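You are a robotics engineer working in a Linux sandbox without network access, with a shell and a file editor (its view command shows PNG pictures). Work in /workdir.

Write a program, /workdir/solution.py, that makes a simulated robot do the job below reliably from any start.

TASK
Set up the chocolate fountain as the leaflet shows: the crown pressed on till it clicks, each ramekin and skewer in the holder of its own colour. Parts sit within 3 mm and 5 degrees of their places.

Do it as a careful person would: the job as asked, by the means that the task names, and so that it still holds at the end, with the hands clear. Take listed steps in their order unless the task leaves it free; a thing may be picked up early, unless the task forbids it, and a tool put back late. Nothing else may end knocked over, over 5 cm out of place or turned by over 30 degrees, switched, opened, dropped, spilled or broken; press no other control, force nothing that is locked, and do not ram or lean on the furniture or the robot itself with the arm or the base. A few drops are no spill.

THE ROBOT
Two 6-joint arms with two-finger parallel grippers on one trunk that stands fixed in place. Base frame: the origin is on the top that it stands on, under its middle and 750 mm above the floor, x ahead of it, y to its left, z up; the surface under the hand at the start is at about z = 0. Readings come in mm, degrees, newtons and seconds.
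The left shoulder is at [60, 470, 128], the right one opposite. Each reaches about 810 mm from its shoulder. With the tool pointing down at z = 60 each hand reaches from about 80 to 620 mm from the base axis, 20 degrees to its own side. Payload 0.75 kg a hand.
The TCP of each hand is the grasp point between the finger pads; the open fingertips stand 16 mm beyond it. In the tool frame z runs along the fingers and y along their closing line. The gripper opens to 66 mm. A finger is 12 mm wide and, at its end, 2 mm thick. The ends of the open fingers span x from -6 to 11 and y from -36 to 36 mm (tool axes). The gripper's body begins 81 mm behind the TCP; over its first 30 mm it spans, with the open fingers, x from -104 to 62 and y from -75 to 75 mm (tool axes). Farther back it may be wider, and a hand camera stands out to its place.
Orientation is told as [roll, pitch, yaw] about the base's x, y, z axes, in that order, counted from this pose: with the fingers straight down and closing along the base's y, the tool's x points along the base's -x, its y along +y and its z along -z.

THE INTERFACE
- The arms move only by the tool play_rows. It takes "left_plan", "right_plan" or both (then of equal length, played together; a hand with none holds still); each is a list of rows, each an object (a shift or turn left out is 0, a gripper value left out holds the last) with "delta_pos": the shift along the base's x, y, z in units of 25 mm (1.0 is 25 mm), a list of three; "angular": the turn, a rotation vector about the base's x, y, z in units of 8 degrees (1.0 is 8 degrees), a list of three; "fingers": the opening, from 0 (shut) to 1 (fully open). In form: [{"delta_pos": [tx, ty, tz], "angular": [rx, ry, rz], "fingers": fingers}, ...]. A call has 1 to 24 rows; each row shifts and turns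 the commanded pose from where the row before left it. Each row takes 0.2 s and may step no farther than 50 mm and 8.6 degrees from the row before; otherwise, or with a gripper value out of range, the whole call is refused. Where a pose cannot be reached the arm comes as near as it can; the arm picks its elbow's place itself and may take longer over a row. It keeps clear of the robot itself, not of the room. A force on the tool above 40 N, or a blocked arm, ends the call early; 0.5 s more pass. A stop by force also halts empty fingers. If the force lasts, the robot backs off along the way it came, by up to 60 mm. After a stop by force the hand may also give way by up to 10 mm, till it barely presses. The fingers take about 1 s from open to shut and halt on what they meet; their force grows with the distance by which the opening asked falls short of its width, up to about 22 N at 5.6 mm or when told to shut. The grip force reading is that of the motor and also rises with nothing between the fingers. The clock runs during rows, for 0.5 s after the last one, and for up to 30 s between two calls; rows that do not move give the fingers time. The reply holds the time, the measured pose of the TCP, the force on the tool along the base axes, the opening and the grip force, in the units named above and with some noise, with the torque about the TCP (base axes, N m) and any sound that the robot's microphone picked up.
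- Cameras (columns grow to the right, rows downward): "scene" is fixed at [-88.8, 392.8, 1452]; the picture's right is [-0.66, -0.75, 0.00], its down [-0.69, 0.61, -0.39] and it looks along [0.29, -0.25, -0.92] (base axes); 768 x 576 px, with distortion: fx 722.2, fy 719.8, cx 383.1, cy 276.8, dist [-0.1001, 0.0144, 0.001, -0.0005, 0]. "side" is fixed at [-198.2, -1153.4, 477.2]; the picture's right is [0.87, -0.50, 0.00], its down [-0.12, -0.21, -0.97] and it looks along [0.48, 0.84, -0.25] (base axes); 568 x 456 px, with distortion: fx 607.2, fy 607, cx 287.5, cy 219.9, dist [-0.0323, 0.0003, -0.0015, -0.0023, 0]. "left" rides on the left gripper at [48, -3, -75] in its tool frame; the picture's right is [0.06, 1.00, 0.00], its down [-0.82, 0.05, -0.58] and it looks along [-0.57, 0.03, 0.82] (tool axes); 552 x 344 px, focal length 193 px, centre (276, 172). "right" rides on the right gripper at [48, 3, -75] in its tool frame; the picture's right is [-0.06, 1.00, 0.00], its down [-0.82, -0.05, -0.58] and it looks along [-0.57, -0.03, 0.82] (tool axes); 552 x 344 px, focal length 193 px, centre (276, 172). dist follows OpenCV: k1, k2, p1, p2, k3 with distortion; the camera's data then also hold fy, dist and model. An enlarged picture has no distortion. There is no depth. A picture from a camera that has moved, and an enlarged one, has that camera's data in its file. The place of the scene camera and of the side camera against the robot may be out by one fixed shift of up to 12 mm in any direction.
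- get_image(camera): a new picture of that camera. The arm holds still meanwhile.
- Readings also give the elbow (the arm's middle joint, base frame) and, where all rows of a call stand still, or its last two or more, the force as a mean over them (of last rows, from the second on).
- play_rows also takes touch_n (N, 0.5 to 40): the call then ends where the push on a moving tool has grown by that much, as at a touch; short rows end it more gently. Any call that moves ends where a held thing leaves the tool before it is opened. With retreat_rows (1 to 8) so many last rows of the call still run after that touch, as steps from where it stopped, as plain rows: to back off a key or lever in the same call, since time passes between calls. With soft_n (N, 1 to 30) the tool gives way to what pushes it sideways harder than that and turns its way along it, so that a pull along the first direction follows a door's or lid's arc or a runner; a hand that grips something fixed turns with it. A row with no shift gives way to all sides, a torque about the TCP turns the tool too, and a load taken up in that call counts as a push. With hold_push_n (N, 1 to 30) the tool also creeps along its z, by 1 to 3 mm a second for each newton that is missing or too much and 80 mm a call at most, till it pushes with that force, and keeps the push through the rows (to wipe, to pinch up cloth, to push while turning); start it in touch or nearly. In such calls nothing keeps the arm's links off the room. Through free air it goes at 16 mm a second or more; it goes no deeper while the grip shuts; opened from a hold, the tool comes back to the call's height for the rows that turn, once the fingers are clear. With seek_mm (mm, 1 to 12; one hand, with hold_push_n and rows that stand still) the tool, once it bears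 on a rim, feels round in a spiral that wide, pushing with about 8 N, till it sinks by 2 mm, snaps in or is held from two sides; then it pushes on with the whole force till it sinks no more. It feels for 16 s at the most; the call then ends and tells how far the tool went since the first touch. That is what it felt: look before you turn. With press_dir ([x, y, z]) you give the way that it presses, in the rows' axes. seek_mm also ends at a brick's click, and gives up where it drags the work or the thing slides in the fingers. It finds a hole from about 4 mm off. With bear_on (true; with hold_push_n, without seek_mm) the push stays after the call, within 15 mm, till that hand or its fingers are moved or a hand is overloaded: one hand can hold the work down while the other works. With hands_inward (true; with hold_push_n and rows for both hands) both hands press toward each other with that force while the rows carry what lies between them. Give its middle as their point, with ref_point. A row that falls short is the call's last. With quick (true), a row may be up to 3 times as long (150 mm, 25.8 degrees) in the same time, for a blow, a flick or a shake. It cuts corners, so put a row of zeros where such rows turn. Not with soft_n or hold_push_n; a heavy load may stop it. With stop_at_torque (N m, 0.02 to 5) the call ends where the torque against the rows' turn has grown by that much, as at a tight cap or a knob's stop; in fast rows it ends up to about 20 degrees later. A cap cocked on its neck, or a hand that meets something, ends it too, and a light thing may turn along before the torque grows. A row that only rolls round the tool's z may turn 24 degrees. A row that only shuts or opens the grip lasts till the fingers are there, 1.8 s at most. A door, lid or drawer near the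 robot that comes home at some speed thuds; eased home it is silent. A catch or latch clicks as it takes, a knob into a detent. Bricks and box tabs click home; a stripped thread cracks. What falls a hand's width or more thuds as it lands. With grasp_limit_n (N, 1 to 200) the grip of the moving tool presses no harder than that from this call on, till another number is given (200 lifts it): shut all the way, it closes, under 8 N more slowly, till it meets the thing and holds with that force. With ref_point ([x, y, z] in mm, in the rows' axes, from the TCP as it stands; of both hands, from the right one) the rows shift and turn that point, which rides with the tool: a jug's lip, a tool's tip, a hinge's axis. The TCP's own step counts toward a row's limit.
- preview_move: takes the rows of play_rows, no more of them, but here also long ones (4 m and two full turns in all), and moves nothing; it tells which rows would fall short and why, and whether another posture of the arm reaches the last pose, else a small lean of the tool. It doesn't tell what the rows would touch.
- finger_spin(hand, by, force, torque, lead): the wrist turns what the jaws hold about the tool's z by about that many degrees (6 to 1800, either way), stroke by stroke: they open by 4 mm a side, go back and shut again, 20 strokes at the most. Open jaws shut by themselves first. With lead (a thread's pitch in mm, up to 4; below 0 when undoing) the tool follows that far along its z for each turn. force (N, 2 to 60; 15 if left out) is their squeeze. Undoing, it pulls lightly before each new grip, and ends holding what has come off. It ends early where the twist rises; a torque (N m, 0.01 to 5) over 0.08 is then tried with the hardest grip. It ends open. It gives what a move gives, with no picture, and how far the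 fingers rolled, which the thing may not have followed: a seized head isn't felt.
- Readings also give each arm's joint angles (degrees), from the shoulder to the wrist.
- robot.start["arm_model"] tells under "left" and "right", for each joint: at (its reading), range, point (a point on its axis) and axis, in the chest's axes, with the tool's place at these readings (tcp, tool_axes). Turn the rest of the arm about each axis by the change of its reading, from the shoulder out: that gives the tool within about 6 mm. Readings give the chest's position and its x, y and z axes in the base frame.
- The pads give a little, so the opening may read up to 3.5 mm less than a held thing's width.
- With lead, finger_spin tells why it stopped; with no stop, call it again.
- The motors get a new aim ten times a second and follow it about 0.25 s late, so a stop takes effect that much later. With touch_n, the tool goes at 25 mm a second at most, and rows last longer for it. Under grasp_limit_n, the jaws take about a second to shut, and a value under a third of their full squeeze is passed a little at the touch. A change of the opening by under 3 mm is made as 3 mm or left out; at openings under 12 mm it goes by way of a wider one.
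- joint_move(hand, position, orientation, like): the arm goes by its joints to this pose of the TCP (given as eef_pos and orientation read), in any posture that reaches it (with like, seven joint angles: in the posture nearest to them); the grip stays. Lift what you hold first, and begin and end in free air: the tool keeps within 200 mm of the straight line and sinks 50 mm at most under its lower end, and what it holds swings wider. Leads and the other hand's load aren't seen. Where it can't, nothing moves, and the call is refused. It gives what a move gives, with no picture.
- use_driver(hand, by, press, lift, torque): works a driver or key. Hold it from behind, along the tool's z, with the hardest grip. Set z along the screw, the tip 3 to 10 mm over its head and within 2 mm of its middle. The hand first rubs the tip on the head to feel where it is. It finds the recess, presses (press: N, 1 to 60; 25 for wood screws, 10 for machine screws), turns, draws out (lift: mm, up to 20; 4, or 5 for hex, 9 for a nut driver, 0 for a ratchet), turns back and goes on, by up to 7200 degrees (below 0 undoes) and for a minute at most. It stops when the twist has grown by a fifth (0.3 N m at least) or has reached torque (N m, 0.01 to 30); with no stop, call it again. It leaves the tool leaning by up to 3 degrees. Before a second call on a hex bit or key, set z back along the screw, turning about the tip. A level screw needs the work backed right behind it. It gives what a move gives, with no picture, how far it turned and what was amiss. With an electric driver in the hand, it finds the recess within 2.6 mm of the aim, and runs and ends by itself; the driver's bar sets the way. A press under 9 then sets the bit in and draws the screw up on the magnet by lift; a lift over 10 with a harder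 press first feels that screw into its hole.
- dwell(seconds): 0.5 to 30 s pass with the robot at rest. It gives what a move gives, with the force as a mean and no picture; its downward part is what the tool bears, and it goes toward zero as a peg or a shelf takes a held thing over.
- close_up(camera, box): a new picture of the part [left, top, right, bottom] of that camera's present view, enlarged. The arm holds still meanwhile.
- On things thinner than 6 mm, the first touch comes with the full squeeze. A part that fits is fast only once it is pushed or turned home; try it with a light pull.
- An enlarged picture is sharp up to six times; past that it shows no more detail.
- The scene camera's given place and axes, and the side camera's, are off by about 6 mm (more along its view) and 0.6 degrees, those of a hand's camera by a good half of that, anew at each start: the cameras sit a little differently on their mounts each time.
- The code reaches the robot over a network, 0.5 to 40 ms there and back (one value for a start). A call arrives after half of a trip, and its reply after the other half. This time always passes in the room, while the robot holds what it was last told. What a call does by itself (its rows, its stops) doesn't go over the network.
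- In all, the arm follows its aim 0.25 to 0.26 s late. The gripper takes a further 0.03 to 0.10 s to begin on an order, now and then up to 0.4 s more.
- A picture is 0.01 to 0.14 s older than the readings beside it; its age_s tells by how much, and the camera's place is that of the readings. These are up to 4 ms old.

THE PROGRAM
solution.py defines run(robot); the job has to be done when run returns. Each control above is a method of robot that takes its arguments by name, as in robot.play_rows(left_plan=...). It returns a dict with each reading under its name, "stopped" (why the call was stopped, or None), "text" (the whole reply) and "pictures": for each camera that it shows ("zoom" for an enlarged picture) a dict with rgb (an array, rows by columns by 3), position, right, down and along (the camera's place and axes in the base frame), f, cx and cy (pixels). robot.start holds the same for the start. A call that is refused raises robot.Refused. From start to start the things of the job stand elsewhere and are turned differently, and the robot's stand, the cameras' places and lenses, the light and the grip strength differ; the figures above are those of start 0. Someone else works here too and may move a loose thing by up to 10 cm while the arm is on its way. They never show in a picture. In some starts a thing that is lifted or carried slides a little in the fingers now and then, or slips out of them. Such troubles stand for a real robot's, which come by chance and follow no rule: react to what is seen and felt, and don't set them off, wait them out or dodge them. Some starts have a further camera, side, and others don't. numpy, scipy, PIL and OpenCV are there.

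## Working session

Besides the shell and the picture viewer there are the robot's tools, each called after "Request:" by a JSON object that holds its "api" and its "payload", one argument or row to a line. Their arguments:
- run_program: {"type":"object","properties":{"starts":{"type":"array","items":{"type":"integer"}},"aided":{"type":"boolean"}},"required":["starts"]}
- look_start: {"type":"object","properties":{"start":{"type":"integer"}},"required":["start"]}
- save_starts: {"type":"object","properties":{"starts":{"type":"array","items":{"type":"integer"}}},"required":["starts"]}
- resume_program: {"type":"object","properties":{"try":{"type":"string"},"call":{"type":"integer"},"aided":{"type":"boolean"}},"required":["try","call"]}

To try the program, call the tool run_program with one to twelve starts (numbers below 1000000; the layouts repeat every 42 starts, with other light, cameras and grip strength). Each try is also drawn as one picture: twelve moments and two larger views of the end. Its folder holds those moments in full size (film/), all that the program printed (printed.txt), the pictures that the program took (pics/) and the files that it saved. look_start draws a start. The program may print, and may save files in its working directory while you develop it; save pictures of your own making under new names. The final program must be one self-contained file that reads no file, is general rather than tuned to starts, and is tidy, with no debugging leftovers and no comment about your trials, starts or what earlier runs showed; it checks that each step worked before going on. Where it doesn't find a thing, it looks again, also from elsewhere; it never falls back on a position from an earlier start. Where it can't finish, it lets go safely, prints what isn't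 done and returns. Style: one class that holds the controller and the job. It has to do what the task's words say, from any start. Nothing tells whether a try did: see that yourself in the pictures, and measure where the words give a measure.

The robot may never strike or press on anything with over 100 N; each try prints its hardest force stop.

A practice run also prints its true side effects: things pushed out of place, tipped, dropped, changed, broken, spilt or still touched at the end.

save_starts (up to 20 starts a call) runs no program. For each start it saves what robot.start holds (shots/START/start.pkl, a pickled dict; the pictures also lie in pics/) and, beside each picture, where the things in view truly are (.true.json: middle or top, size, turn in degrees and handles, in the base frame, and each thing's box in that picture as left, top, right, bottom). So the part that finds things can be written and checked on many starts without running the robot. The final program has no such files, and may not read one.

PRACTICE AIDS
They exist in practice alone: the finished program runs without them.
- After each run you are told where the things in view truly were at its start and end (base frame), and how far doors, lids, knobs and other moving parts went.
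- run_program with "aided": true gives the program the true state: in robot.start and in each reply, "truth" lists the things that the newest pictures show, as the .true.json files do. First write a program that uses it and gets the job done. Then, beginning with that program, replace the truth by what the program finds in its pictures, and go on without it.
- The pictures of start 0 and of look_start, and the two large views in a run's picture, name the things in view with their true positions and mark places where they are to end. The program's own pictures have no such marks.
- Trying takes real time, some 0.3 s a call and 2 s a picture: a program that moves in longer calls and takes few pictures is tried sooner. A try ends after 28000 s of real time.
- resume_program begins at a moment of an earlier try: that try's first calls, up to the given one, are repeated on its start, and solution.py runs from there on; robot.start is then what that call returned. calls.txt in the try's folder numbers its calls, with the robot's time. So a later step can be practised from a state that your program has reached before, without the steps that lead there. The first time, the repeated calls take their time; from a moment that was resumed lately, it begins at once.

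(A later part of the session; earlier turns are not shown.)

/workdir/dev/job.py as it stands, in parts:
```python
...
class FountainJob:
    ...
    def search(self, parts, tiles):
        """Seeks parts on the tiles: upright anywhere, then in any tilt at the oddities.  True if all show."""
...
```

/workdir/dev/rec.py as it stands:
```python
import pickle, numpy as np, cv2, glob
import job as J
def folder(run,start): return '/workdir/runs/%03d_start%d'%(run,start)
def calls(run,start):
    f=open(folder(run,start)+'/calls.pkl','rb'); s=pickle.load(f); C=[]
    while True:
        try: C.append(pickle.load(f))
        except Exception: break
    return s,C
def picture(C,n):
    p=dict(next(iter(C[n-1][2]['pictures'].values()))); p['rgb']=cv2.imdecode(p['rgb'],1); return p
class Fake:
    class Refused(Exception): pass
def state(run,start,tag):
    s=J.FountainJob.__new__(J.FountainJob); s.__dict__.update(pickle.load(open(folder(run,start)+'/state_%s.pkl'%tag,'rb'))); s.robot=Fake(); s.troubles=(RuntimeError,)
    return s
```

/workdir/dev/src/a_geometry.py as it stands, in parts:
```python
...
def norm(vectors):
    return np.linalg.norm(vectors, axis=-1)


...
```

```bash
cd /workdir/dev && cat > t30.py <<'E'
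import re,glob,sys,numpy as np
for d in sorted(glob.glob('/workdir/runs/0*')):
    if int(d.split('/')[-1][:3])<int(sys.argv[1]): continue
    try: L=open(d+'/log.txt',errors='ignore').read().splitlines()
    except: continue
    held=False; out=[]
    for l in L:
        if 'grip 0 ->' in l: held=True; first=True
        if re.search('DONE|NOT SEATED|LOST|INSTALL|push|stir',l): held=False
        m=re.search(r'fit look_at (\w+) ([a-z ]+) ([\d.]+) n\d+ .*moved \[(.*)\] ([\d.]+)deg',l)
        if m and held:
            v=np.array(m.group(4).split(),float)
            if np.linalg.norm(v)>3 or float(m.group(5))>4: out.append('%s %s %s %s %sdeg%s'%(l[:4],m.group(2),m.group(3),v,m.group(5),' FIRST' if first else ''))
            first=False
    print(d.split('/')[-1],len([l for l in L if 'grip 0 ->' in l]),'grips'); [print('     ',o) for o in out[:8]]
E
python t30.py 15; sed -n 1,140p src/a_geometry.py | head -5; grep -n "PROFILES" -A48 src/a_geometry.py | sed -n 1,110p
```

```text
015_start0 24 grips
       196 tower 0.71 [ 0.   0.1 -3.2] 1.3deg
       322 crown 0.64 [ 2.5  3.4 -8.2] 5.9deg
       372 skewer 0.75 [ 0.8 -3.4  0.3] 2.3deg
       453 skewer 0.69 [ 1.4 -1.8  3.9] 2.2deg
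015_start3 0 grips
015_start4 14 grips
       358 skewer 0.62 [ 1.7 -1.8  0.3] 7.9deg
015_start40 2 grips
015_start5 1 grips
015_start8 18 grips
       359 skewer 0.69 [ 1.  -0.5  3.7] 2.4deg
       420 skewer 0.73 [ 1.6  2.8 -1.4] 2.8deg
016_start4 0 grips
017_start13 3 grips
017_start27 9 grips
017_start3 23 grips
       376 skewer 0.71 [-2.2  1.6 -2.4] 2.2deg FIRST
       578 skewer 0.73 [-2.2 -1.7 -3.9] 0.3deg
017_start4 19 grips
       161 auger 0.49 [ 0.4 -0.5  3.8] 1.3deg
       411 skewer 0.76 [-1.   1.4  4.6] 1.0deg
       421 skewer 0.77 [-0.1 -2.8  1.2] 1.0deg FIRST
017_start5 19 grips
       404 skewer 0.78 [ 0.8 -3.2 -1.1] 1.2deg FIRST
       462 skewer 0.73 [ 0.2 -0.8  4.2] 2.1deg
       536 skewer 0.75 [0.9 0.6 3.2] 0.7deg
017_start9 26 grips
       458 skewer 0.85 [1.3 1.2 3.5] 1.3deg
       577 skewer 0.34 [ 0.8 -3.   0.5] 2.5deg
       577 skewer 0.42 [-3.1 -9.5  4.7] 10.0deg
       579 skewer 0.39 [-5.6 -1.3 -0.6] 7.5deg
018_start0 11 grips
       315 crown 0.73 [-1.   0.7 -5.8] 0.4deg FIRST
018_start12 19 grips
       370 skewer 0.86 [-2.5 -0.2  3.5] 0.5deg
       443 skewer 0.85 [-0.7  4.2  3.4] 0.2deg
       454 skewer 0.85 [-1.8 -3.   1. ] 1.6deg FIRST
       483 skewer 0.51 [ 3.7  1.5 -3.4] 6.7deg
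       516 skewer 0.84 [-0.4  3.5  4.2] 1.2deg
018_start13 25 grips
       361 skewer 0.70 [-4.6 -4.6 -3. ] 3.4deg
       372 skewer 0.73 [-0.  -3.9  0.5] 2.0deg FIRST
       402 skewer 0.65 [ 4.2  4.9 -5.2] 9.7deg
       404 skewer 0.76 [-2.4 -2.9  1.9] 2.9deg
       406 skewer 0.73 [ 1.9  2.2 -1.1] 1.7deg
       412 skewer 0.74 [-1.8 -2.2  1.2] 1.6deg
       450 skewer 0.63 [0.6 3.5 0.6] 1.0deg
       450 skewer 0.63 [0.6 3.6 0.5] 1.0deg
018_start27 19 grips
       527 skewer 0.71 [-0.2 -3.5  1. ] 3.4deg
018_start3 21 grips
       368 skewer 0.77 [-2.6 -1.7 -3.3] 1.3deg
       467 skewer 0.60 [-2.9 -1.7 -3.1] 0.6deg
       467 skewer 0.45 [-1.3  2.4 -4.5] 4.8deg
       545 skewer 0.55 [-2.1 -0.1 -3.8] 2.7deg
       545 skewer 0.56 [  2.3 -12.8   6.9] 24.0deg
018_start9 19 grips
       380 skewer 0.85 [ 0.7 -3.1 -0.8] 1.6deg
       452 skewer 0.86 [1.8 1.4 3.8] 1.5deg
"""Sets up the chocolate fountain: ramekins, basin, auger, tower, tiers, crown, skewers.

Every part is a turned solid of known profile.  Its pose is found by fitting that profile's
edges to a picture: roughly with the scene camera, finely with the camera of the hand that
is about to take or place it.  Lengths are in mm, angles in radians unless said otherwise,
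188:PROFILES = {
189-    "plate": [(0, 0, 0, 0), (137.2, 0, 1, 1), (137.2, 11, .5, 0), (136, 12, 0, 0), (62.8, 12, .5, .7),
190-              (57, 66.3, .7, .7), (57, 72, 1, 0), (48.3, 72, 1, 0), (45.5, 69, 0, 0), (45.5, 66, .7, 0),
191-              (2.9, 66, 0, 1), (2.9, 82, 0, 0), (1.8, 84, 0, 0), (0, 84, 0, 0)],
192-    "ring": [(27, 12, .5, .5), (27, 18, 1, 0), (25.5, 18, .3, 0), (22.5, 15.5, .5, 0), (22.5, 12, 1, 0)],
193-    "tube": [(7.8, 12, 1, 1), (7.8, 42, 1, 0), (5.4, 42, .7, 0), (2.4, 39, 1, 0), (2.4, 12, 0, 0)],
194-    "socket": [(0, 0, 0, 0), (7.8, 0, .7, .7), (7.8, 26, 1, 0), (5.4, 26, 1, 0), (2.4, 23, 0, 0),
195-               (2.4, 1, 0, 0), (0, 1, 0, 0)],
196-    "stand": [(0, -12, 0, 0), (42, -12, 0, 0), (42, 0, 0, 0), (0, 0, 0, 0)],
197-    "plinth": [(0, -12, 0, 0), (28, -12, 0, 0), (28, 0, 0, 0), (0, 0, 0, 0)],
198-    "ramekin": [(0, 0, 0, 0), (22, 0, .7, .7), (22, 7.6, 0, .5), (27, 12.6, 0, .7), (27, 35, 1, 0),
199-                (24.8, 35, 1, 0), (24.8, 28, 0, 0), (19, 28, 0, 0), (16, 42, 0, 0), (0, 43, 0, 0)],
200-    "basin": [(4.4, 0, 0, 0), (44.5, 0, .5, .5), (44.5, 11, 0, .5), (76, 25, .5, .5), (76, 40, 1, 0),
201-              (74, 40, 1, 0), (74, 26.5, .5, 0), (42, 10, .7, 0), (42, 3.7, .7, 0), (29, 3.7, .7, .5),
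202-              (29, 16, 1, 0), (27.1, 16, 1, 0), (24.6, 13.4, 1, 0), (24.6, 3.7, 1, 0), (4.4, 3.7, 1, 0),
203-              (4.4, 0, 0, 0)],
204-    "auger": [(0, 0, 0, 0), (10.3, 0, .7, .7), (10.3, 16, .7, 0), (9.3, 16.2, 0, 0), (9.3, 120, 0, 0),
205-              (4.4, 121, 0, 0), (4.4, 126, 0, 1), (4.4, 142, 1, 0), (0, 142, 0, 0)],
206-    "tower": [(12, 0, 0, 0), (24, 0, .5, .5), (24, 53, 1, 0), (23, 54, .7, 0), (21, 54, .7, .5),
207-              (21, 81, 1, 0), (20, 82, .7, 0), (18, 82, .7, .5), (18, 106, 1, 0), (17, 107, .7, 0),
208-              (15, 107, .7, .5), (15, 129, 1, 0), (14, 130, .7, 0), (12, 130, 1, 0), (12, 0, 0, 0)],
209-    "large tier": [(21.4, 16, 0, 0), (40, 14, 0, 0), (50, 8, 0, 0), (55, 0, 0, 0), (57, 0, .8, .8),
210-                   (55.6, 5.3, 0, .8), (50.9, 11.2, 0, .8), (40.9, 16.7, 0, .8), (24.6, 19, .8, .8),
211-                   (24.6, 29, 1, 0), (21.4, 29, 1, 0), (21.4, 16, .8, 0)],
212-    "medium tier": [(18.4, 13, 0, 0), (32, 11, 0, 0), (39, 6.5, 0, 0), (43, 0, 0, 0), (45, 0, .8, .8),
213-                    (43.8, 4.6, 0, .8), (40.1, 9.7, 0, .8), (33.5, 13.9, 0, .8), (21.6, 16, .8, .8),
214-                    (21.6, 26, 1, 0), (18.4, 26, 1, 0), (18.4, 13, .8, 0)],
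215-    "small tier": [(15.4, 11, 0, 0), (25, 9, 0, 0), (29, 5.5, 0, 0), (32, 0, 0, 0), (34, 0, .8, .8),
216-                   (33.5, 3.4, 0, .8), (31.1, 8, 0, .8), (26.6, 12.1, 0, .8), (18.6, 14, .8, .8),
217-                   (18.6, 24, 1, 0), (15.4, 24, 1, 0), (15.4, 11, .8, 0)],
218-    "crown": [(15.2, 9.4, 0, 0), (15.2, 0, 1, 0), (18.3, 0, .8, .7), (18.3, 11.5, .7, .7), (25.3, 17, .7, .7),
219-              (25.3, 27, 1, 0), (22.7, 27, 1, 0), (22.7, 18.6, .7, 0), (15.6, 12.4, .7, 0),
220-              (11.3, 12.4, 1, 0), (11.3, 9.4, .7, 0), (15.2, 9.4, 0, 0)],
221-    "skewer": [(0, 0, 0, 1), (1.9, 3.2, 0, 1), (1.9, 78.8, 0, 1), (6, 81.3, .7, 1), (6, 126, 0, 1),
222-               (5.2, 127.6, 0, 1), (3.5, 128, 0, 0), (0, 128, 0, 0)],
223-}
224-FLIGHT = Record(radius=10.5, low=19.0, high=123.0, pitch=17.33, thickness=1.5)
225-RINGS = [polar(105, degrees) for degrees in (136, 180, 224)]
226-TUBES = [polar(120, degrees) for degrees in (86, 65, 44, -44, -65, -86)]
227-SOCKETS = [np.array([0, 39 * (2.5 - k), 0]) for k in range(6)]
228-
229-
230-def solid(name, at=(0, 0, 0)):
231:    profile = np.array(PROFILES[name], float)
232-    middle = np.array([0, 0, (profile[:, 1].min() + profile[:, 1].max()) / 2])
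233-    radius = np.hypot(profile[:, 0], profile[:, 1] - middle[2]).max()
234-    return Record(name=name, profile=profile, at=np.array(at, float), middle=middle, radius=radius)
235-
236-
237:SHAPES = {name: [solid(name)] for name in PROFILES}
238-SHAPES["base"] = [solid("plate")] + [solid("ring", at) for at in RINGS] + [solid("tube", at) for at in TUBES]
239-SHAPES["rack"] = [solid(name, at) for at in SOCKETS for name in ("socket", "plinth")]
240-SHAPES["full rack"] = [solid(name, at) for at in SOCKETS for name in ("socket", "skewer")]
241-
242-
243-@lru_cache(None)
244-def distance_field(name):
245-    """Distance from the solid over radius and height: half-millimetre cells from z = -60 on."""
246:    cells = np.rint((np.array(PROFILES[name])[:, :2] + (0, 60)) * 2).astype(np.int32)
247-    free = np.ones(cells.max(0)[::-1] + 120, np.uint8)
248-    cv2.fillPoly(free, [cells], 0)
249-    return cv2.distanceTransform(free, cv2.DIST_L2, cv2.DIST_MASK_PRECISE) / 2
250-
251-
252-def distance_from(shape, frame, points):
253-    """Distance of each point from the shape, or 60 where it is farther off."""
254-    out = np.full(len(points), 60.0)
255-    for item in shape:
256-        offset = points - apply(frame, item.at + item.middle)
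257-        near = np.flatnonzero(np.einsum("ij,ij->i", offset, offset) < (item.radius + 50) ** 2)
258-        local = offset[near] @ frame[:3, :3] + item.middle
259-        field = distance_field(item.name)
260-        row = np.clip(local[:, 2] * 2 + 120.5, 0, field.shape[0] - 1).astype(int)
261-        column = np.minimum(norm(local[:, :2]) * 2 + 0.5, field.shape[1] - 1).astype(int)
262-        out[near] = np.minimum(out[near], field[row, column])
263-    return out
264-
265-
266-@lru_cache(None)
267-def surface_points(name):
268:    profile = np.array(PROFILES[name], float)[:, :2]
269-    along = np.r_[0, np.cumsum(norm(np.diff(profile, axis=0)))]
270:    stations = np.unique(np.r_[along[np.array(PROFILES[name])[:, 3] > 0], np.arange(0, along[-1], 18)])
271-    rings = [(np.interp(s, along, profile[:, 0]), np.interp(s, along, profile[:, 1])) for s in stations]
272-    return np.concatenate([circle(r, z, int(np.clip(r / 2.5, 4, 16))) for r, z in rings])
273-
274-
```

```bash
cd /workdir/dev && awk '$1>=310 && $1<=338' ../runs/015_start0/log.txt | cut -c1-200; python - <<'E'
from rec import *
s,C=calls(18,0)
for n in range(310,319):
    name,kw,r=C[n-1]
    print(n,name,r.get('time'),r.get('right_eef_pos'),r.get('right_orientation'),r.get('right_opening'),r.get('right_grasp_force'),r.get('right_ft_force'),r.get('heard'))
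    if name=='play_rows': print('     rows',[ (np.array(x.get('delta_pos',[0,0,0]))*25).round().tolist() for x in kw['right_plan']][:10])
E
```

```text
 316   settle 5 [0.2 0.2 0.4]
 317   grip 0 -> 50.9
 319    fit look_at right crown 0.71 n285 [ 520.5 -382.5   31.9] t0.5 moved [-0.   1.3 -0.7] 0.1deg
 321   travel right [58. 28. 51.  1. 56. -2.] err [-3.8  0.6  1. ]
 322    fit look_at right crown 0.32 n263 [387.6  70.6 246.5] t3.4 moved [-1.4 -1.8 -0.6] 3.3deg
 322    fit look_at right crown 0.64 n257 [390.6  73.9 238.9] t5.5 moved [ 2.5  3.4 -8.2] 5.9deg
 322    locate align tower score 0.69 n 141 [-0.7 -0.9 -0.3] [ 0.33 -0.07 -0.  ] sd [0.16 0.21 0.28]
 324   push to 27 h 25.4 off [-0.8  1.2] F [9.8, 15.6, 5.1]
 324   settle 0 [-0.8  1.2  0.4]
 325   push to 15 h 10.9 off [-1.1  0.9] F [9.5, 16.2, 5.4]
 326    fit look_at right crown 0.62 n280 [391.2  71.5 214. ] t0.3 moved [ 0. -0. -0.] 0.0deg
 326    locate align tower score 0.69 n 163 [ 0.1 -0.2  0.2] [ 0.12 -0.12  0.  ] sd [0.11 0.16 0.14]
 330   settle 4 [-0.1 -0.   2.2]
 331   push to 1 h 4.1 off [0.8 0.4] F [1.8, 1.8, 5.9]
 332   push to -4 h 1.3 off [2.3 0.8] F [4.2, 6.3, 8.7]
 333 HEARD heard: snap
 333   push to -10 h -0.1 off [3.2 1. ] F [6.2, 9.9, 11.0]
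 337    locate align tower score 0.60 n 156 [-0.3 -0.3 -0.1] [ 0.12 -0.27  0.  ] sd [0.12 0.18 0.15]
 337    fit look_at right crown 0.66 n330 [392.   68.9 203.8] t0.1 moved [-4.5 -3.9  0.6] 1.8deg
 337 DONE crown [-1.1 -2.3  0.8] t0.1
 337 INSTALL skewer [ 500.2 -108.1   25.8] t1.1 672s
 337   plan ('right', 30, 0.9) 0.1s
 338   travel right [ 30.  25.  67.  25.  68. -55.] err [ 0.4 -3.   2.2]
310 play_rows 422.9 [532.4, -392.2, 42.2] [2.9, -41.3, 126.9] 63.1 0.0 [-18.2, 0.4, 1.1] None
     rows [[-0.0, 4.0, -6.0], [-0.0, 3.0, -6.0], [0.0, 0.0, 0.0]]
311 play_rows 424.2 [528.1, -383.1, 26.4] [2.4, -41.4, 127.7] 63.1 0.1 [23.3, -0.3, -3.8] None
     rows [[-4.0, 2.0, -7.0], [1.0, 3.0, 8.0], [-2.0, 3.0, -6.0], [0.0, 0.0, 0.0]]
312 play_rows 425.1 [525.8, -381.6, 23.7] [2.6, -41.5, 127.3] 63.1 0.0 [23.7, -1.2, -4.8] None
     rows [[-2.0, 1.0, -3.0], [0.0, 0.0, 0.0]]
313 play_rows 426.7 [524.6, -381.4, 23.8] [2.4, -41.4, 127.4] 49.4 21.6 [17.7, -0.4, -0.2] None
     rows [[0, 0, 0]]
314 play_rows 428.2 [523.0, -380.9, 52.9] [2.4, -41.4, 127.4] 49.4 22.0 [0.9, -0.1, -7.8] None
     rows [[1.0, 0.0, 11.0], [-0.0, 0.0, 7.0], [-0.0, 0.0, 7.0], [-0.0, 0.0, 8.0], [0.0, 0.0, 0.0]]
315 close_up None None None None None None None
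316 play_rows 430.7 [531.9, -347.9, 168.5] [2.4, -34.9, 122.9] 0.0 15.3 [0.5, 0.0, -0.3] None
     rows [[1.0, 1.0, 25.0], [0.0, 1.0, 25.0], [-2.0, 0.0, 25.0], [-3.0, -0.0, 25.0], [6.0, 24.0, 10.0], [4.0, 23.0, 13.0], [3.0, 24.0, 15.0], [2.0, 24.0, 17.0], [0.0, 24.0, 19.0], [-2.0, 23.0, 22.0]]
317 play_rows 431.4 [531.9, -347.8, 168.5] [2.4, -34.9, 122.9] 0.0 15.4 [-0.3, -0.2, 0.4] None
     rows [[0, 0, 0]]
318 play_rows 432.7 [531.7, -347.9, 167.8] [2.6, -35.0, 122.7] 49.0 0.0 [-17.5, 0.4, -5.0] None
     rows [[0, 0, 0]]
```

```bash
cd /workdir/dev && awk '$1>=352 && $1<=425' ../runs/018_start13/log.txt | cut -c1-160; awk '$1>=478 && $1<=490' ../runs/018_start12/log.txt | cut -c1-160
```

```text
 353   settle 1 [-0.2  0.1  1.1]
 354   grip 0 -> 9.1
 357    fit look_at right skewer 0.84 n56 [ 457.  -150.7   67.1] t1.9 moved [-0.8  0.2 -0.3] 1.9deg
 358   travel right [ 76.  -1. 131.   9. -42.  -7.] err [-2.3  0.1 -1.9]
 359    fit look_at right skewer 0.73 n57 [199.9   4.3 148.2] t3.4 moved [ 0.7  1.1 -0. ] 3.7deg
 359   plan ('left', 20, 3.2) 0.1s
 360   travel left [-69.  22.  43. -11. 102.  37.] err [-0.5 -1.4  0.5]
 361    fit look_at left skewer 0.70 n103 [192.9  -3.2 145.2] t0.6 moved [-4.6 -4.6 -3. ] 3.4deg
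 365   settle 2 [-0.3  0.4 -0.7]
 366   grip 0 -> 10.6
 370   swing right [ 30. -13. 122.   7.  10.  -5.] [ 30. -13. 122.   9.   9.  -8.]
 371   travel right [-50. -15.  85.   0. 100.   0.] err [2.6 1.7 0.6]
 372    fit look_at left skewer 0.73 n78 [192.5  -6.8 147.7] t2.0 moved [-0.  -3.9  0.5] 2.0deg
 373   travel left [-44.  -2.  99.   1.  64.  -3.] err [-1.5  1.8  0.1]
 375    fit look_at left skewer 0.77 n87 [364.8 201.   74.8] t1.8 moved [-0.7  0.7  0.3] 2.0deg
 375   tip -1.7000000000000002
 377    fit look_at left skewer 0.76 n84 [347.  177.7  72.8] t0.1 moved [ 0.2 -0.2 -0. ] 0.2deg
 377   tip 0.7999999999999998
 378    fit look_at left skewer 0.72 n72 [347.5 177.4  72.7] t0.3 moved [ 0. -0. -0.] 0.1deg
 378    locate align plate score 0.66 n 373 [ 0.8 -0.4 -0.7] [-0.43 -0.37 -0.35] sd [0.17 0.13 0.28]
 380   push to 36 h 37.7 off [-0.3  0.2] F [1.0, 0.2, 4.6]
 381    fit look_at left skewer 0.75 n72 [357.3 189.3  61.5] t0.2 moved [-0. -0. -0.] 0.0deg
 381    locate align plate score 0.61 n 369 [ 0.2 -0.   0.2] [-0.46 -0.35 -0.22] sd [0.15 0.14 0.26]
 381   settle 0 [-0.6  0.2  3.5]
 382   push to 22 h 22.8 off [ 0.3 -0.6] F [-0.2, 0.0, 3.7]
 383   push to 4 h 5.6 off [ 0.3 -0.2] F [1.8, -1.4, 3.8]
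 384   push to -3 h 0.3 off [ 1.1 -0.9] F [2.4, -0.8, 10.2]
 388    locate align plate score 0.62 n 390 [ 0.3 -0.8 -1. ] [-0.43 -0.52  0.12] sd [0.11 0.11 0.23]
 388    fit place left skewer 0.75 n78 [359.2 187.2  25.8] t1.6 moved [ 0.3 -2.8  1.8] 1.6deg
 388 DONE skewer [0. 0. 0.] t0.0
 388 INSTALL skewer [ 457.2 -188.4   24. ] t1.2 551s
 388   plan ('right', 15, 0.2) 0.0s
 389   travel left [ 50. -15.  85.   0. 100.   0.] err [-2.1 -0.8  1.4]
 390   travel right [ 32.  14.  80.   8.  72. -30.] err [-0.   0.   0.1]
 391    fit look_at right skewer 0.76 n92 [ 456.2 -185.8   21.9] t3.0 moved [ 0.6  0.5 -2.2] 2.4deg
 395   settle 1 [-0.2  0.8  0.8]
 396   grip 0 -> 10.8
 399    fit look_at right skewer 0.67 n83 [ 454.4 -185.7   64.6] t1.3 moved [-1.1 -0.8  0. ] 0.9deg
 400   travel right [54. 21. 69.  1. 75. -6.] err [-1.7 -0.9  0.7]
 402    fit look_at right skewer 0.52 n89 [345.5 -39.2  74.6] t2.0 moved [1. 1. 0.] 1.7deg
 402    fit look_at right skewer 0.65 n89 [354.4 -28.5  70.3] t9.9 moved [ 4.2  4.9 -5.2] 9.7deg
 402   tip None
 404    fit look_at right skewer 0.76 n118 [366.4 -65.1  76.2] t3.1 moved [-2.4 -2.9  1.9] 2.9deg
 404   tip None
 406    fit look_at right skewer 0.73 n108 [341.9 -36.2  71.1] t1.4 moved [ 1.9  2.2 -1.1] 1.7deg
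 406   tip None
 408    fit look_at right skewer 0.72 n114 [373.9 -63.2  75.6] t0.9 moved [-1.2 -1.5  0.8] 1.2deg
 408   tip None
 410    fit look_at right skewer 0.67 n108 [347.8 -40.8  72.4] t1.6 moved [ 1.4  1.7 -0.7] 1.5deg
 410   tip None
 412    fit look_at right skewer 0.74 n114 [366.3 -61.6  75.9] t1.5 moved [-1.8 -2.2  1.2] 1.6deg
 412   tip None
 412 TROUBLE RuntimeError("the skewer's tip doesn't show") < install place sight_tip
 413   grip 0 -> 10.8
 414 INSTALL skewer [365.5 -61.9  76. ] t1.5 579s
 415    fit look_at right skewer 0.68 n92 [366.7 -61.1 121.7] t0.9 moved [-0.1  0.1  0.9] 0.5deg
 416   travel right [56. 30. 52. -7. 92. 56.] err [ 0.3  0.5 -0.6]
 418    fit look_at right skewer 0.57 n107 [359.3 -36.1  75.3] t1.6 moved [ 0.8 -0.2  0.4] 1.5deg
 418   tip None
 420    fit look_at right skewer 0.45 n111 [360.2 -64.2  73. ] t1.5 moved [1.6 0.2 0.3] 1.6deg
 420    fit look_at right skewer 0.64 n113 [346.3 -63.5  78.1] t7.2 moved [-2.9  0.4  4.9] 7.0deg
 420   tip 15.8
 422    fit look_at right skewer 0.52 n99 [356.7 -31.2  74.7] t0.2 moved [ 0.1 -0.   0.3] 0.3deg
 422    fit look_at right skewer 0.63 n100 [353.1 -30.6  75.4] t1.6 moved [-2.   0.2  0.9] 1.5deg
 422   tip 5.3
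 424    fit look_at right skewer 0.50 n97 [357.3 -70.7  73.2] t0.2 moved [-0.   0.3  0.1] 0.3deg
 424    fit look_at right skewer 0.65 n99 [354.8 -70.4  73.8] t1.1 moved [-1.6  0.2  0.8] 1.2deg
 424   tip None
 479   settle 1 [ 0.4 -0.4  0.1]
 480   grip 0 -> 10.8
 483    fit look_at right skewer 0.49 n77 [ 514.  -306.1   66.2] t3.3 moved [-0.  -0.2  0.4] 0.6deg
 483    fit look_at right skewer 0.51 n74 [ 524.9 -300.9   62.5] t3.8 moved [ 3.7  1.5 -3.4] 6.7deg
 484   travel right [45. 31. 52. -1. 82.  5.] err [-1.2  0.3 -0.9]
 486    fit look_at right skewer 0.57 n84 [446.8 -70.7  73.9] t0.4 moved [-0.1 -0.  -0.2] 0.6deg
 486   tip 0.7999999999999998
 488    fit look_at right skewer 0.63 n85 [464.8 -94.   73.4] t0.4 moved [-0.3  0.1 -0. ] 0.5deg
 488   tip None
 490    fit look_at right skewer 0.49 n84 [442.  -68.3  72.5] t0.4 moved [ 0.1 -0.3  0. ] 0.3deg
 490    fit look_at right skewer 0.50 n85 [442.1 -68.3  72.6] t0.4 moved [ 0.1 -0.3  0.2] 0.4deg
 490   tip 0.7999999999999998
```

```bash
cd /workdir/dev && cat src/b_vision.py
```

```text
# ---------------------------------------------------------------- fitting shapes to pictures

def solid_edges(item, eye, gap):
    """Points on a solid's creases and outline as seen from eye, their directions and weights."""
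    eye, profile = eye - item.at, item.profile
    away, bearing = max(norm(eye[:2]), 1e-6), math.atan2(eye[1], eye[0])
    found = [(np.zeros((0, 3)), np.zeros((0, 3)), 0)]
    for i, (r, z, crease, wall) in enumerate(profile):
        rounded = 0 < i < len(profile) - 1 and wall and profile[i - 1, 3]
        if r and (crease or rounded):
            points = circle(r, z, int(np.clip(2 * np.pi * r / gap, 10, 150)), 0.37 * i)
            if not crease:
                outward = points[:, :2] @ eye[:2] / r - r
                before, after = (dz * outward - dr * (eye[2] - z)
                                 for dr, dz in np.diff(profile[i - 1:i + 2, :2], axis=0))
                points = points[before * after < 0]
            found.append((points, points[:, [1, 0, 2]] * (-1, 1, 0), crease or wall))
        if wall:
            dr, dz = profile[i + 1, :2] - (r, z)
            cosine = (r - dr / dz * (z - eye[2])) / away
            count = max(1, round(math.hypot(dr, dz) / gap))
            along = (np.arange(count)[:, None] + 0.5) / count
            for side in (-1, 1) if abs(cosine) < 1 else ():
                degrees = (bearing + side * math.acos(cosine)) / DEG
                direction = polar(dr, degrees, dz)
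                found.append((polar(r, degrees, z) + along * direction, np.tile(direction, (count, 1)), wall))
    if item.name == "auger":
        angle = np.arange(0, (FLIGHT.high - FLIGHT.low) / FLIGHT.pitch * 2 * np.pi, gap / FLIGHT.radius)
        x, y, rise = FLIGHT.radius * np.cos(angle), FLIGHT.radius * np.sin(angle), FLIGHT.pitch / (2 * np.pi)
        for drop, weight in ((0, 1), (FLIGHT.thickness, 0.5)):
            found.append((np.c_[x, y, FLIGHT.low + rise * angle - drop], np.c_[-y, x, 0 * x + rise], weight))
    points, directions, weights = zip(*found)
    return (np.concatenate(points) + item.at, np.concatenate(directions),
            np.repeat(weights, [len(p) for p in points]))


def hidden(bodies, eye, points):
    """Which of the points the bodies, each a shape and its pose, hide from eye."""
    out = np.zeros(len(points), bool)
    length = norm(eye - points)
    rays = (eye - points) / length[:, None]
    for shape, frame in bodies:
        for item in shape:
            offset = points - apply(frame, item.at + item.middle)
            nearest = np.clip(-(offset * rays).sum(1), 0, length)
            near = np.flatnonzero(~out & (norm(offset + nearest[:, None] * rays) < item.radius))
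            if not len(near):
                continue
            start, ray = offset[near] @ frame[:3, :3] + item.middle, rays[near] @ frame[:3, :3]
            r, z = item.profile[:-1, :2].T
            dr, dz = np.diff(item.profile[:, :2], axis=0).T
            dz = np.where(abs(dz) < 1e-2, 1e-2, dz)
            u, v = r + dr / dz * (start[:, 2:] - z), dr / dz * ray[:, 2:]
            a = (ray[:, :2] ** 2).sum(1)[:, None] - v * v + 1e-12
            b = (start[:, :2] * ray[:, :2]).sum(1)[:, None] - u * v
            square = b * b - a * ((start[:, :2] ** 2).sum(1)[:, None] - u * u)
            for sign in (-1, 1):
                reach = (sign * np.sqrt(abs(square)) - b) / a
                share = (start[:, 2:] + reach * ray[:, 2:] - z) / dz
                out[near] |= ((square > 1e-6) & (reach > 1) & (reach < length[near, None])
                              & (share >= 0) & (share <= 1)).any(1)
    return out


def camera_pose(picture):
    left, _, right = np.linalg.svd(np.stack([picture[k] for k in ("right", "down", "along")], 1))
    return pose(left @ right, picture["position"])


def make_view(picture, frame, lens=1.0):
    """A picture without distortion, with its camera's pose and its edges' strength and direction."""
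    image = picture["rgb"].astype(np.float32)
    level = cv2.GaussianBlur(image.mean(2), (0, 0), 6) + 25
    mean = image.mean(2, keepdims=True)
    vivid = cv2.GaussianBlur(2 * image - mean, (0, 0), 1.2)
    gx, gy = cv2.Sobel(vivid, cv2.CV_32F, 1, 0) / 8, cv2.Sobel(vivid, cv2.CV_32F, 0, 1) / 8
    xx, xy, yy = (cv2.GaussianBlur(np.einsum("ijk,ijk->ij", a, b) / 3, (0, 0), 0.8)
                  for a, b in ((gx, gx), (gx, gy), (gy, gy)))
    strength, angle = np.sqrt(np.hypot(xx - yy, 2 * xy)) / level, np.arctan2(2 * xy, xx - yy) / 2
    y, x = np.indices(strength.shape, np.float32)
    crest = np.all([strength >= cv2.remap(strength, x + side * np.cos(angle), y + side * np.sin(angle),
                                          cv2.INTER_LINEAR) for side in (-1, 1)], 0)
    noise = max(4 * float(np.median(strength)), 0.008)
    return Record(frame=frame, focal=picture["f"] * lens, size=np.array(image.shape[1::-1]), rgb=picture["rgb"],
                  centre=np.array([picture["cx"], picture["cy"]]) - 0.5, level=level, noise=noise,
                  smooth=cv2.GaussianBlur(2 * image - mean, (0, 0), 0.8), angle=angle, maps={},
                  ridge=crest * strength ** 2 / (strength ** 2 + noise ** 2), mask=np.zeros(level.shape, np.uint8))


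def pixels(view, points):
    """Where points given in the camera's frame show."""
    return points[..., :2] * (view.focal / np.maximum(points[..., 2:], 1)) + view.centre.astype(points.dtype)


def edge_maps(view, spread):
    """For twelve directions: whether such an edge lies within spread pixels, less the clutter."""
    if spread not in view.maps:
        kernel = cv2.getStructuringElement(cv2.MORPH_ELLIPSE, (2 * spread + 1,) * 2)
        maps = np.zeros((12,) + view.ridge.shape, np.int8)
        rows, columns = np.nonzero(view.ridge)
        for k in range(12):
            off = abs((view.angle[rows, columns] - k * np.pi / 12 + np.pi / 2) % np.pi - np.pi / 2)
            edges = np.zeros(view.ridge.shape, np.uint8)
            edges[rows, columns] = 100 * view.ridge[rows, columns] * np.clip(1.6 - off / 0.2, 0, 1)
            near = cv2.GaussianBlur(cv2.dilate(edges, kernel), (0, 0), 0.7 * spread)
            maps[k] = near - np.float32(0.6) * cv2.blur(near, (25 + 3 * spread,) * 2)
        view.maps[spread] = maps
    return view.maps[spread]


def visible_edges(view, bodies, others=(), gap=7, most=600):
    """Points of the bodies' visible edges about gap pixels apart, in the camera's frame."""
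    eye, found = view.frame[:3, 3], []
    for shape, frame in bodies:
        local = apply(inverse(frame), eye)
        for item in shape:
            points, directions, weights = solid_edges(
                item, local, gap * norm(local - item.at - item.middle) / view.focal)
            found.append((apply(frame, points), directions @ frame[:3, :3].T, weights))
    world, directions, weights = (np.concatenate(x) for x in zip(*found))
    points = (world - eye) @ view.frame[:3, :3]
    where = pixels(view, points)
    keep = np.flatnonzero((points[:, 2] > 15) & (where > 3).all(1) & (where < view.size - 4).all(1))
    keep = keep[view.mask[where[keep, 1].astype(int), where[keep, 0].astype(int)] == 0]
    keep = keep[~hidden(list(bodies) + list(others), eye, world[keep])]
    if len(keep) > most:
        keep = keep[np.linspace(0, len(keep) - 1, most).astype(int)]
    normals = np.cross(points[keep], directions[keep] @ view.frame[:3, :3])
    return Record(points=points[keep], normals=normals / (norm(normals[:, :2])[:, None] + 1e-9),
                  weights=weights[keep], world=world[keep])


def sensitivity(view, edges, centre):
    """Pixels by which each edge moves across itself per shift, turn about centre and focal change."""
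    across = edges.normals * (view.focal / edges.points[:, 2:])
    world = across @ view.frame[:3, :3].T
    return np.c_[world, np.cross(edges.world - centre, world), (across * edges.points)[:, :2].sum(1)]


def edge_support(view, edges, points, spread):
    """How well each set of moved edge points lies on edges of the picture."""
    direction = np.rint(np.arctan2(edges.normals[:, 1], edges.normals[:, 0]) * 12 / np.pi).astype(np.int32) % 12
    where = (pixels(view, points) + 0.5).astype(np.int32)
    x, y = where[..., 0], where[..., 1]
    width, height = (int(n) for n in view.size)
    found = edge_maps(view, spread).take((direction * height + y) * width + x, mode="clip")
    found *= (x >= 0) & (x < width) & (y >= 0) & (y < height)
    return found @ (edges.weights / edges.weights.sum() / 100).astype(np.float32)


def peaks(places, scores, count, apart):
    """Indices of the best scores whose places lie apart."""
    scores, chosen = scores.copy(), []
    while len(chosen) < count and scores.max(initial=-np.inf) > -np.inf:
        chosen.append(scores.argmax())
        scores[norm(places - places[chosen[-1]]) < apart] = -np.inf
    return chosen


def coarse_motions(view, edges, centre, doubt):
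    """The few motions within the doubt that best lay the edges on those of the picture."""
    rng = np.random.default_rng(0)
    root = np.linalg.cholesky(doubt)
    moves = sensitivity(view, edges, centre)[:, :6] @ root
    power, axes = np.linalg.eigh(moves.T @ moves / len(moves))
    width, root = np.sqrt(np.maximum(power, 1e-9)), root @ axes
    spreads = [s for s in (12, 6, 3, 2) if s <= max(3, width.max() / 1.5)]
    to_camera, arms = inverse(view.frame), (edges.world - centre).astype(np.float32)

    def rate(guesses, spread):
        motions = guesses @ root.T
        rotations = np.swapaxes(to_camera[:3, :3] @ from_vector(motions[:, 3:]), 1, 2).astype(np.float32)
        points = arms @ rotations + apply(to_camera, centre + motions[:, :3]).astype(np.float32)[:, None]
        return edge_support(view, edges, points, spread) - 0.004 * (guesses ** 2).sum(1)

    count = int(np.clip(30 * np.prod(np.maximum(2 * width / spreads[0], 1)), 500, 8000))
    guesses = rng.normal(size=(count, 6)) * np.where(width > spreads[0], 1.1, 0.5)
    guesses[0] = 0
    guesses = guesses[peaks(guesses * width, rate(guesses, spreads[0]), 20, spreads[0])]
    for spread in spreads:
        for shrink in (1, 0.7, 0.5):
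            steps = rng.normal(size=(len(guesses), 36, 6)) * np.minimum(spread * shrink / width, 0.5)
            steps[:, 0] = 0
            scores = rate((guesses[:, None] + steps).reshape(-1, 6), spread).reshape(len(guesses), -1)
            guesses = guesses + steps[np.arange(len(guesses)), scores.argmax(1)]
        guesses = guesses[peaks(guesses * width, scores.max(1), max(4, len(guesses) // 2), spread / 2)]
    return guesses[:3] @ root.T


def crossings(view, edges, reach):
    """Offsets and strengths of the five strongest picture edges across each edge point."""
    where, across = pixels(view, edges.points), edges.normals[:, :2]
    offsets = np.arange(-reach - 1, reach + 1.01, 0.5)
    colours = 0
    for aside in (-2, 0, 2):
        line = (where + aside * across[:, ::-1] * (-1, 1))[:, None] + offsets[:, None] * across[:, None]
        colours = colours + cv2.remap(view.smooth, line.astype(np.float32), None, cv2.INTER_LINEAR,
                                      borderMode=cv2.BORDER_REPLICATE) / 3
    slope = np.sqrt(((colours[:, 2:] - colours[:, :-2]) ** 2).mean(2))
    slope /= view.level[where[:, 1].astype(int), where[:, 0].astype(int), None]
    before, here, after = slope[:, :-2], slope[:, 1:-1], slope[:, 2:]
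    crest = (here > before) & (here >= after)
    offsets = offsets[2:-2] + 0.25 * crest * (before - after) / np.minimum(before - 2 * here + after, -1e-9)
    strengths = crest * here ** 2 / (here ** 2 + view.noise ** 2)
    best = np.argsort(-strengths, 1)[:, :5]
    return np.take_along_axis(offsets, best, 1), np.take_along_axis(strengths, best, 1)


def refine(view, bodies, others, centre, prior, motion):
    """Robust least squares on the edges' offsets, from a motion that is nearly right."""
    motion = np.r_[motion, 0.0]
    for widths in ((3, 2), (1.2, 0.8)):
        move = twist(motion, centre)
        edges = visible_edges(view, [(shape, move @ frame) for shape, frame in bodies], others)
        if len(edges.points) < 12:
            return Record(move=np.eye(4), motion=motion, score=0.0, merit=0.0, edges=edges)
        moves = sensitivity(view, edges, centre + motion[:3])
        offsets, strengths = crossings(view, edges, int(2.5 * widths[0] + 2))
        offsets, step = offsets - moves[:, 6:] * motion[6], np.zeros(7)
        for width in np.repeat(widths, 4):
            likely = strengths * np.exp(-0.5 * ((offsets - (moves @ step)[:, None]) / width) ** 2)
            total = likely.sum(1) + 1e-9
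            weights = 0.3 * edges.weights * total / (total + 0.25) / width ** 2
            knowledge = moves.T @ (moves * weights[:, None]) + prior
            step = np.linalg.solve(knowledge, moves.T @ (weights * (likely * offsets).sum(1) / total) - prior @ motion)
        motion = np.r_[motion[:3] + step[:3], to_vector(from_vector(step[3:6]) @ from_vector(motion[3:6])),
                       motion[6] + step[6]]
    hits = (strengths * np.exp(-0.5 * (offsets - (moves @ step)[:, None]) ** 2)).max(1)
    score = float(hits @ edges.weights / edges.weights.sum())
    return Record(move=twist(motion, centre), motion=motion, score=score, doubt=inverse(knowledge),
                  merit=score - 0.003 * motion @ prior @ motion, edges=edges)


def locate(view, bodies, centre, doubt, others=(), lens_doubt=1e-5):
    """The rigid move that lays the bodies on the picture; score is the share of edges found."""
    prior = np.diag(np.r_[np.zeros(6), lens_doubt ** -2])
    prior[:6, :6] = inverse(doubt)
    edges = visible_edges(view, bodies, others, gap=9, most=200)
    starts = coarse_motions(view, edges, centre, doubt) if len(edges.points) >= 10 else [np.zeros(6)]
    return max((refine(view, bodies, others, centre, prior, start) for start in starts), key=lambda fit: fit.merit)


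def doubt_of(frame, shift, tilt, spin=0.1):
    """Covariance of a pose: shift in mm along the base's axes, tilt and spin of its axis in degrees."""
    doubt = np.diag(np.r_[np.ones(3) * shift, np.zeros(3)] ** 2)
    doubt[3:, 3:] = frame[:3, :3] @ np.diag(np.radians([tilt, tilt, spin]) ** 2) @ frame[:3, :3].T
    return doubt


def scan(view, shape, frames, half, step, count=3):
    """Slides the shape in each of the poses over a square; gives the best scores and poses for each."""
    ticks = np.arange(-half, half + step / 2, step)
    grid = np.array([(x, y, 0) for x in ticks for y in ticks], float)
    slides, found = (grid @ view.frame[:3, :3]).astype(np.float32), []
    for frame in frames:
        edges = visible_edges(view, [(shape, frame)], gap=6, most=80 if len(shape) == 1 else 200)
        if len(edges.points) >= 12:
            spread = max(2, round(0.55 * step * view.focal / edges.points[:, 2].mean()))
            scores = edge_support(view, edges, edges.points.astype(np.float32) + slides[:, None], spread)
            found += [(scores[k], shifted(frame, grid[k])) for k in peaks(grid, scores, count, 30)]
    return found


def rare_spots(tiles):
    """Places whose colours are rare in all the tiles, the most striking first: rarity, place and view.

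    A tile is a view, a square grid of points 2 mm apart, and which of these count."""
    counts, samples, found = np.zeros((48, 48, 48)), [], []
    for view, grid, counted in tiles:
        where = pixels(view, apply(inverse(view.frame), grid)).astype(np.float32)
        covered = cv2.remap(view.mask, where, None, cv2.INTER_NEAREST, borderValue=1) | ~counted
        free = cv2.dilate(covered, np.ones((5, 5))) == 0
        logs = np.log(cv2.remap(cv2.GaussianBlur(view.rgb, (0, 0), 1.5), where, None, cv2.INTER_LINEAR) + 12.0)
        cells = np.clip(logs @ [[20, 0, 1.3], [-20, 14, 1.3], [0, -14, 1.3]] + (24, 24, 0), 0, 47).astype(int)
        np.add.at(counts, tuple(cells[free].T), 1)
        samples.append((free, tuple(np.moveaxis(cells, -1, 0))))
    shares = gaussian_filter(counts, 0.8) / max(counts.sum(), 1)
    for (view, grid, _), (free, cells) in zip(tiles, samples):
        rarity = cv2.GaussianBlur(free / (1 + (shares[cells] / 0.0008) ** 2), (0, 0), 6)
        summits = (rarity == cv2.dilate(rarity, np.ones((15, 15)))) & (rarity > 0.1)
        found += [(rarity[i, j], grid[i, j], view) for i, j in np.argwhere(summits[12:-12, 12:-12]) + 12]
    places, rarities = (np.array([spot[k] for spot in found]) for k in (1, 0))
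    return [found[k] for k in peaks(places, rarities, 14, 30)]


def cover(view, points):
    """Masks the convex hull of points given in the camera's frame."""
    corners = np.clip(pixels(view, points), -5000, 5000).astype(np.int32)
    cv2.fillConvexPoly(view.mask, cv2.convexHull(corners), 1)


def shaft_end(view, frame):
    """Where, along the axis of a skewer at frame, its tip really shows; None if that isn't plain."""
    local, heights = inverse(view.frame) @ frame, np.arange(45, -32, -0.5)
    side = np.cross(local[:3, 2], local[:3, 3])
    across = np.arange(-5, 5.1, 0.5)[:, None] * side / norm(side)
    where = pixels(view, apply(local, heights[:, None] * UP)[:, None] + across).astype(np.float32)
    strip = cv2.blur(cv2.remap(view.smooth, where, None, cv2.INTER_LINEAR), (1, 5))
    slope = norm(strip[:, 2:] - strip[:, :-2]) / (abs(strip).mean((1, 2)) + 25)[:, None]
    beside = np.minimum(slope[:, :3].mean(1), slope[:, -3:].mean(1))
    contrast = np.sort(slope[:, 4:-4], 1)[:, -6:].mean(1) - 1.5 * beside
    gain = np.cumsum(np.clip(contrast / max(np.percentile(contrast[:50], 40), 0.02), 0, 0.6) - 0.3)
    gaps = np.flatnonzero(np.maximum.accumulate(gain) - gain > 1.2)
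    if len(gaps) and heights[gaps[0]] < 25 and (where[gaps[0]] > 0).all() and (where[gaps[0]] < view.size).all():
        return heights[gain[:gaps[0]].argmax()] + 2.3
    return None


def colour_at(view, points, bodies):
    """Median chromaticity of those points that are in sight."""
    where = pixels(view, apply(inverse(view.frame), points))
    seen = (where > 0).all(1) & (where < view.size - 1).all(1)
    clear = seen & ~hidden(bodies, view.frame[:3, 3], points)
    x, y = np.rint(where[clear if clear.any() else seen]).astype(int).T
    rgb = view.rgb[y, x] + 1.0
    return np.median(rgb / rgb.sum(1, keepdims=True), 0) if len(rgb) else np.full(3, 1 / 3)
```

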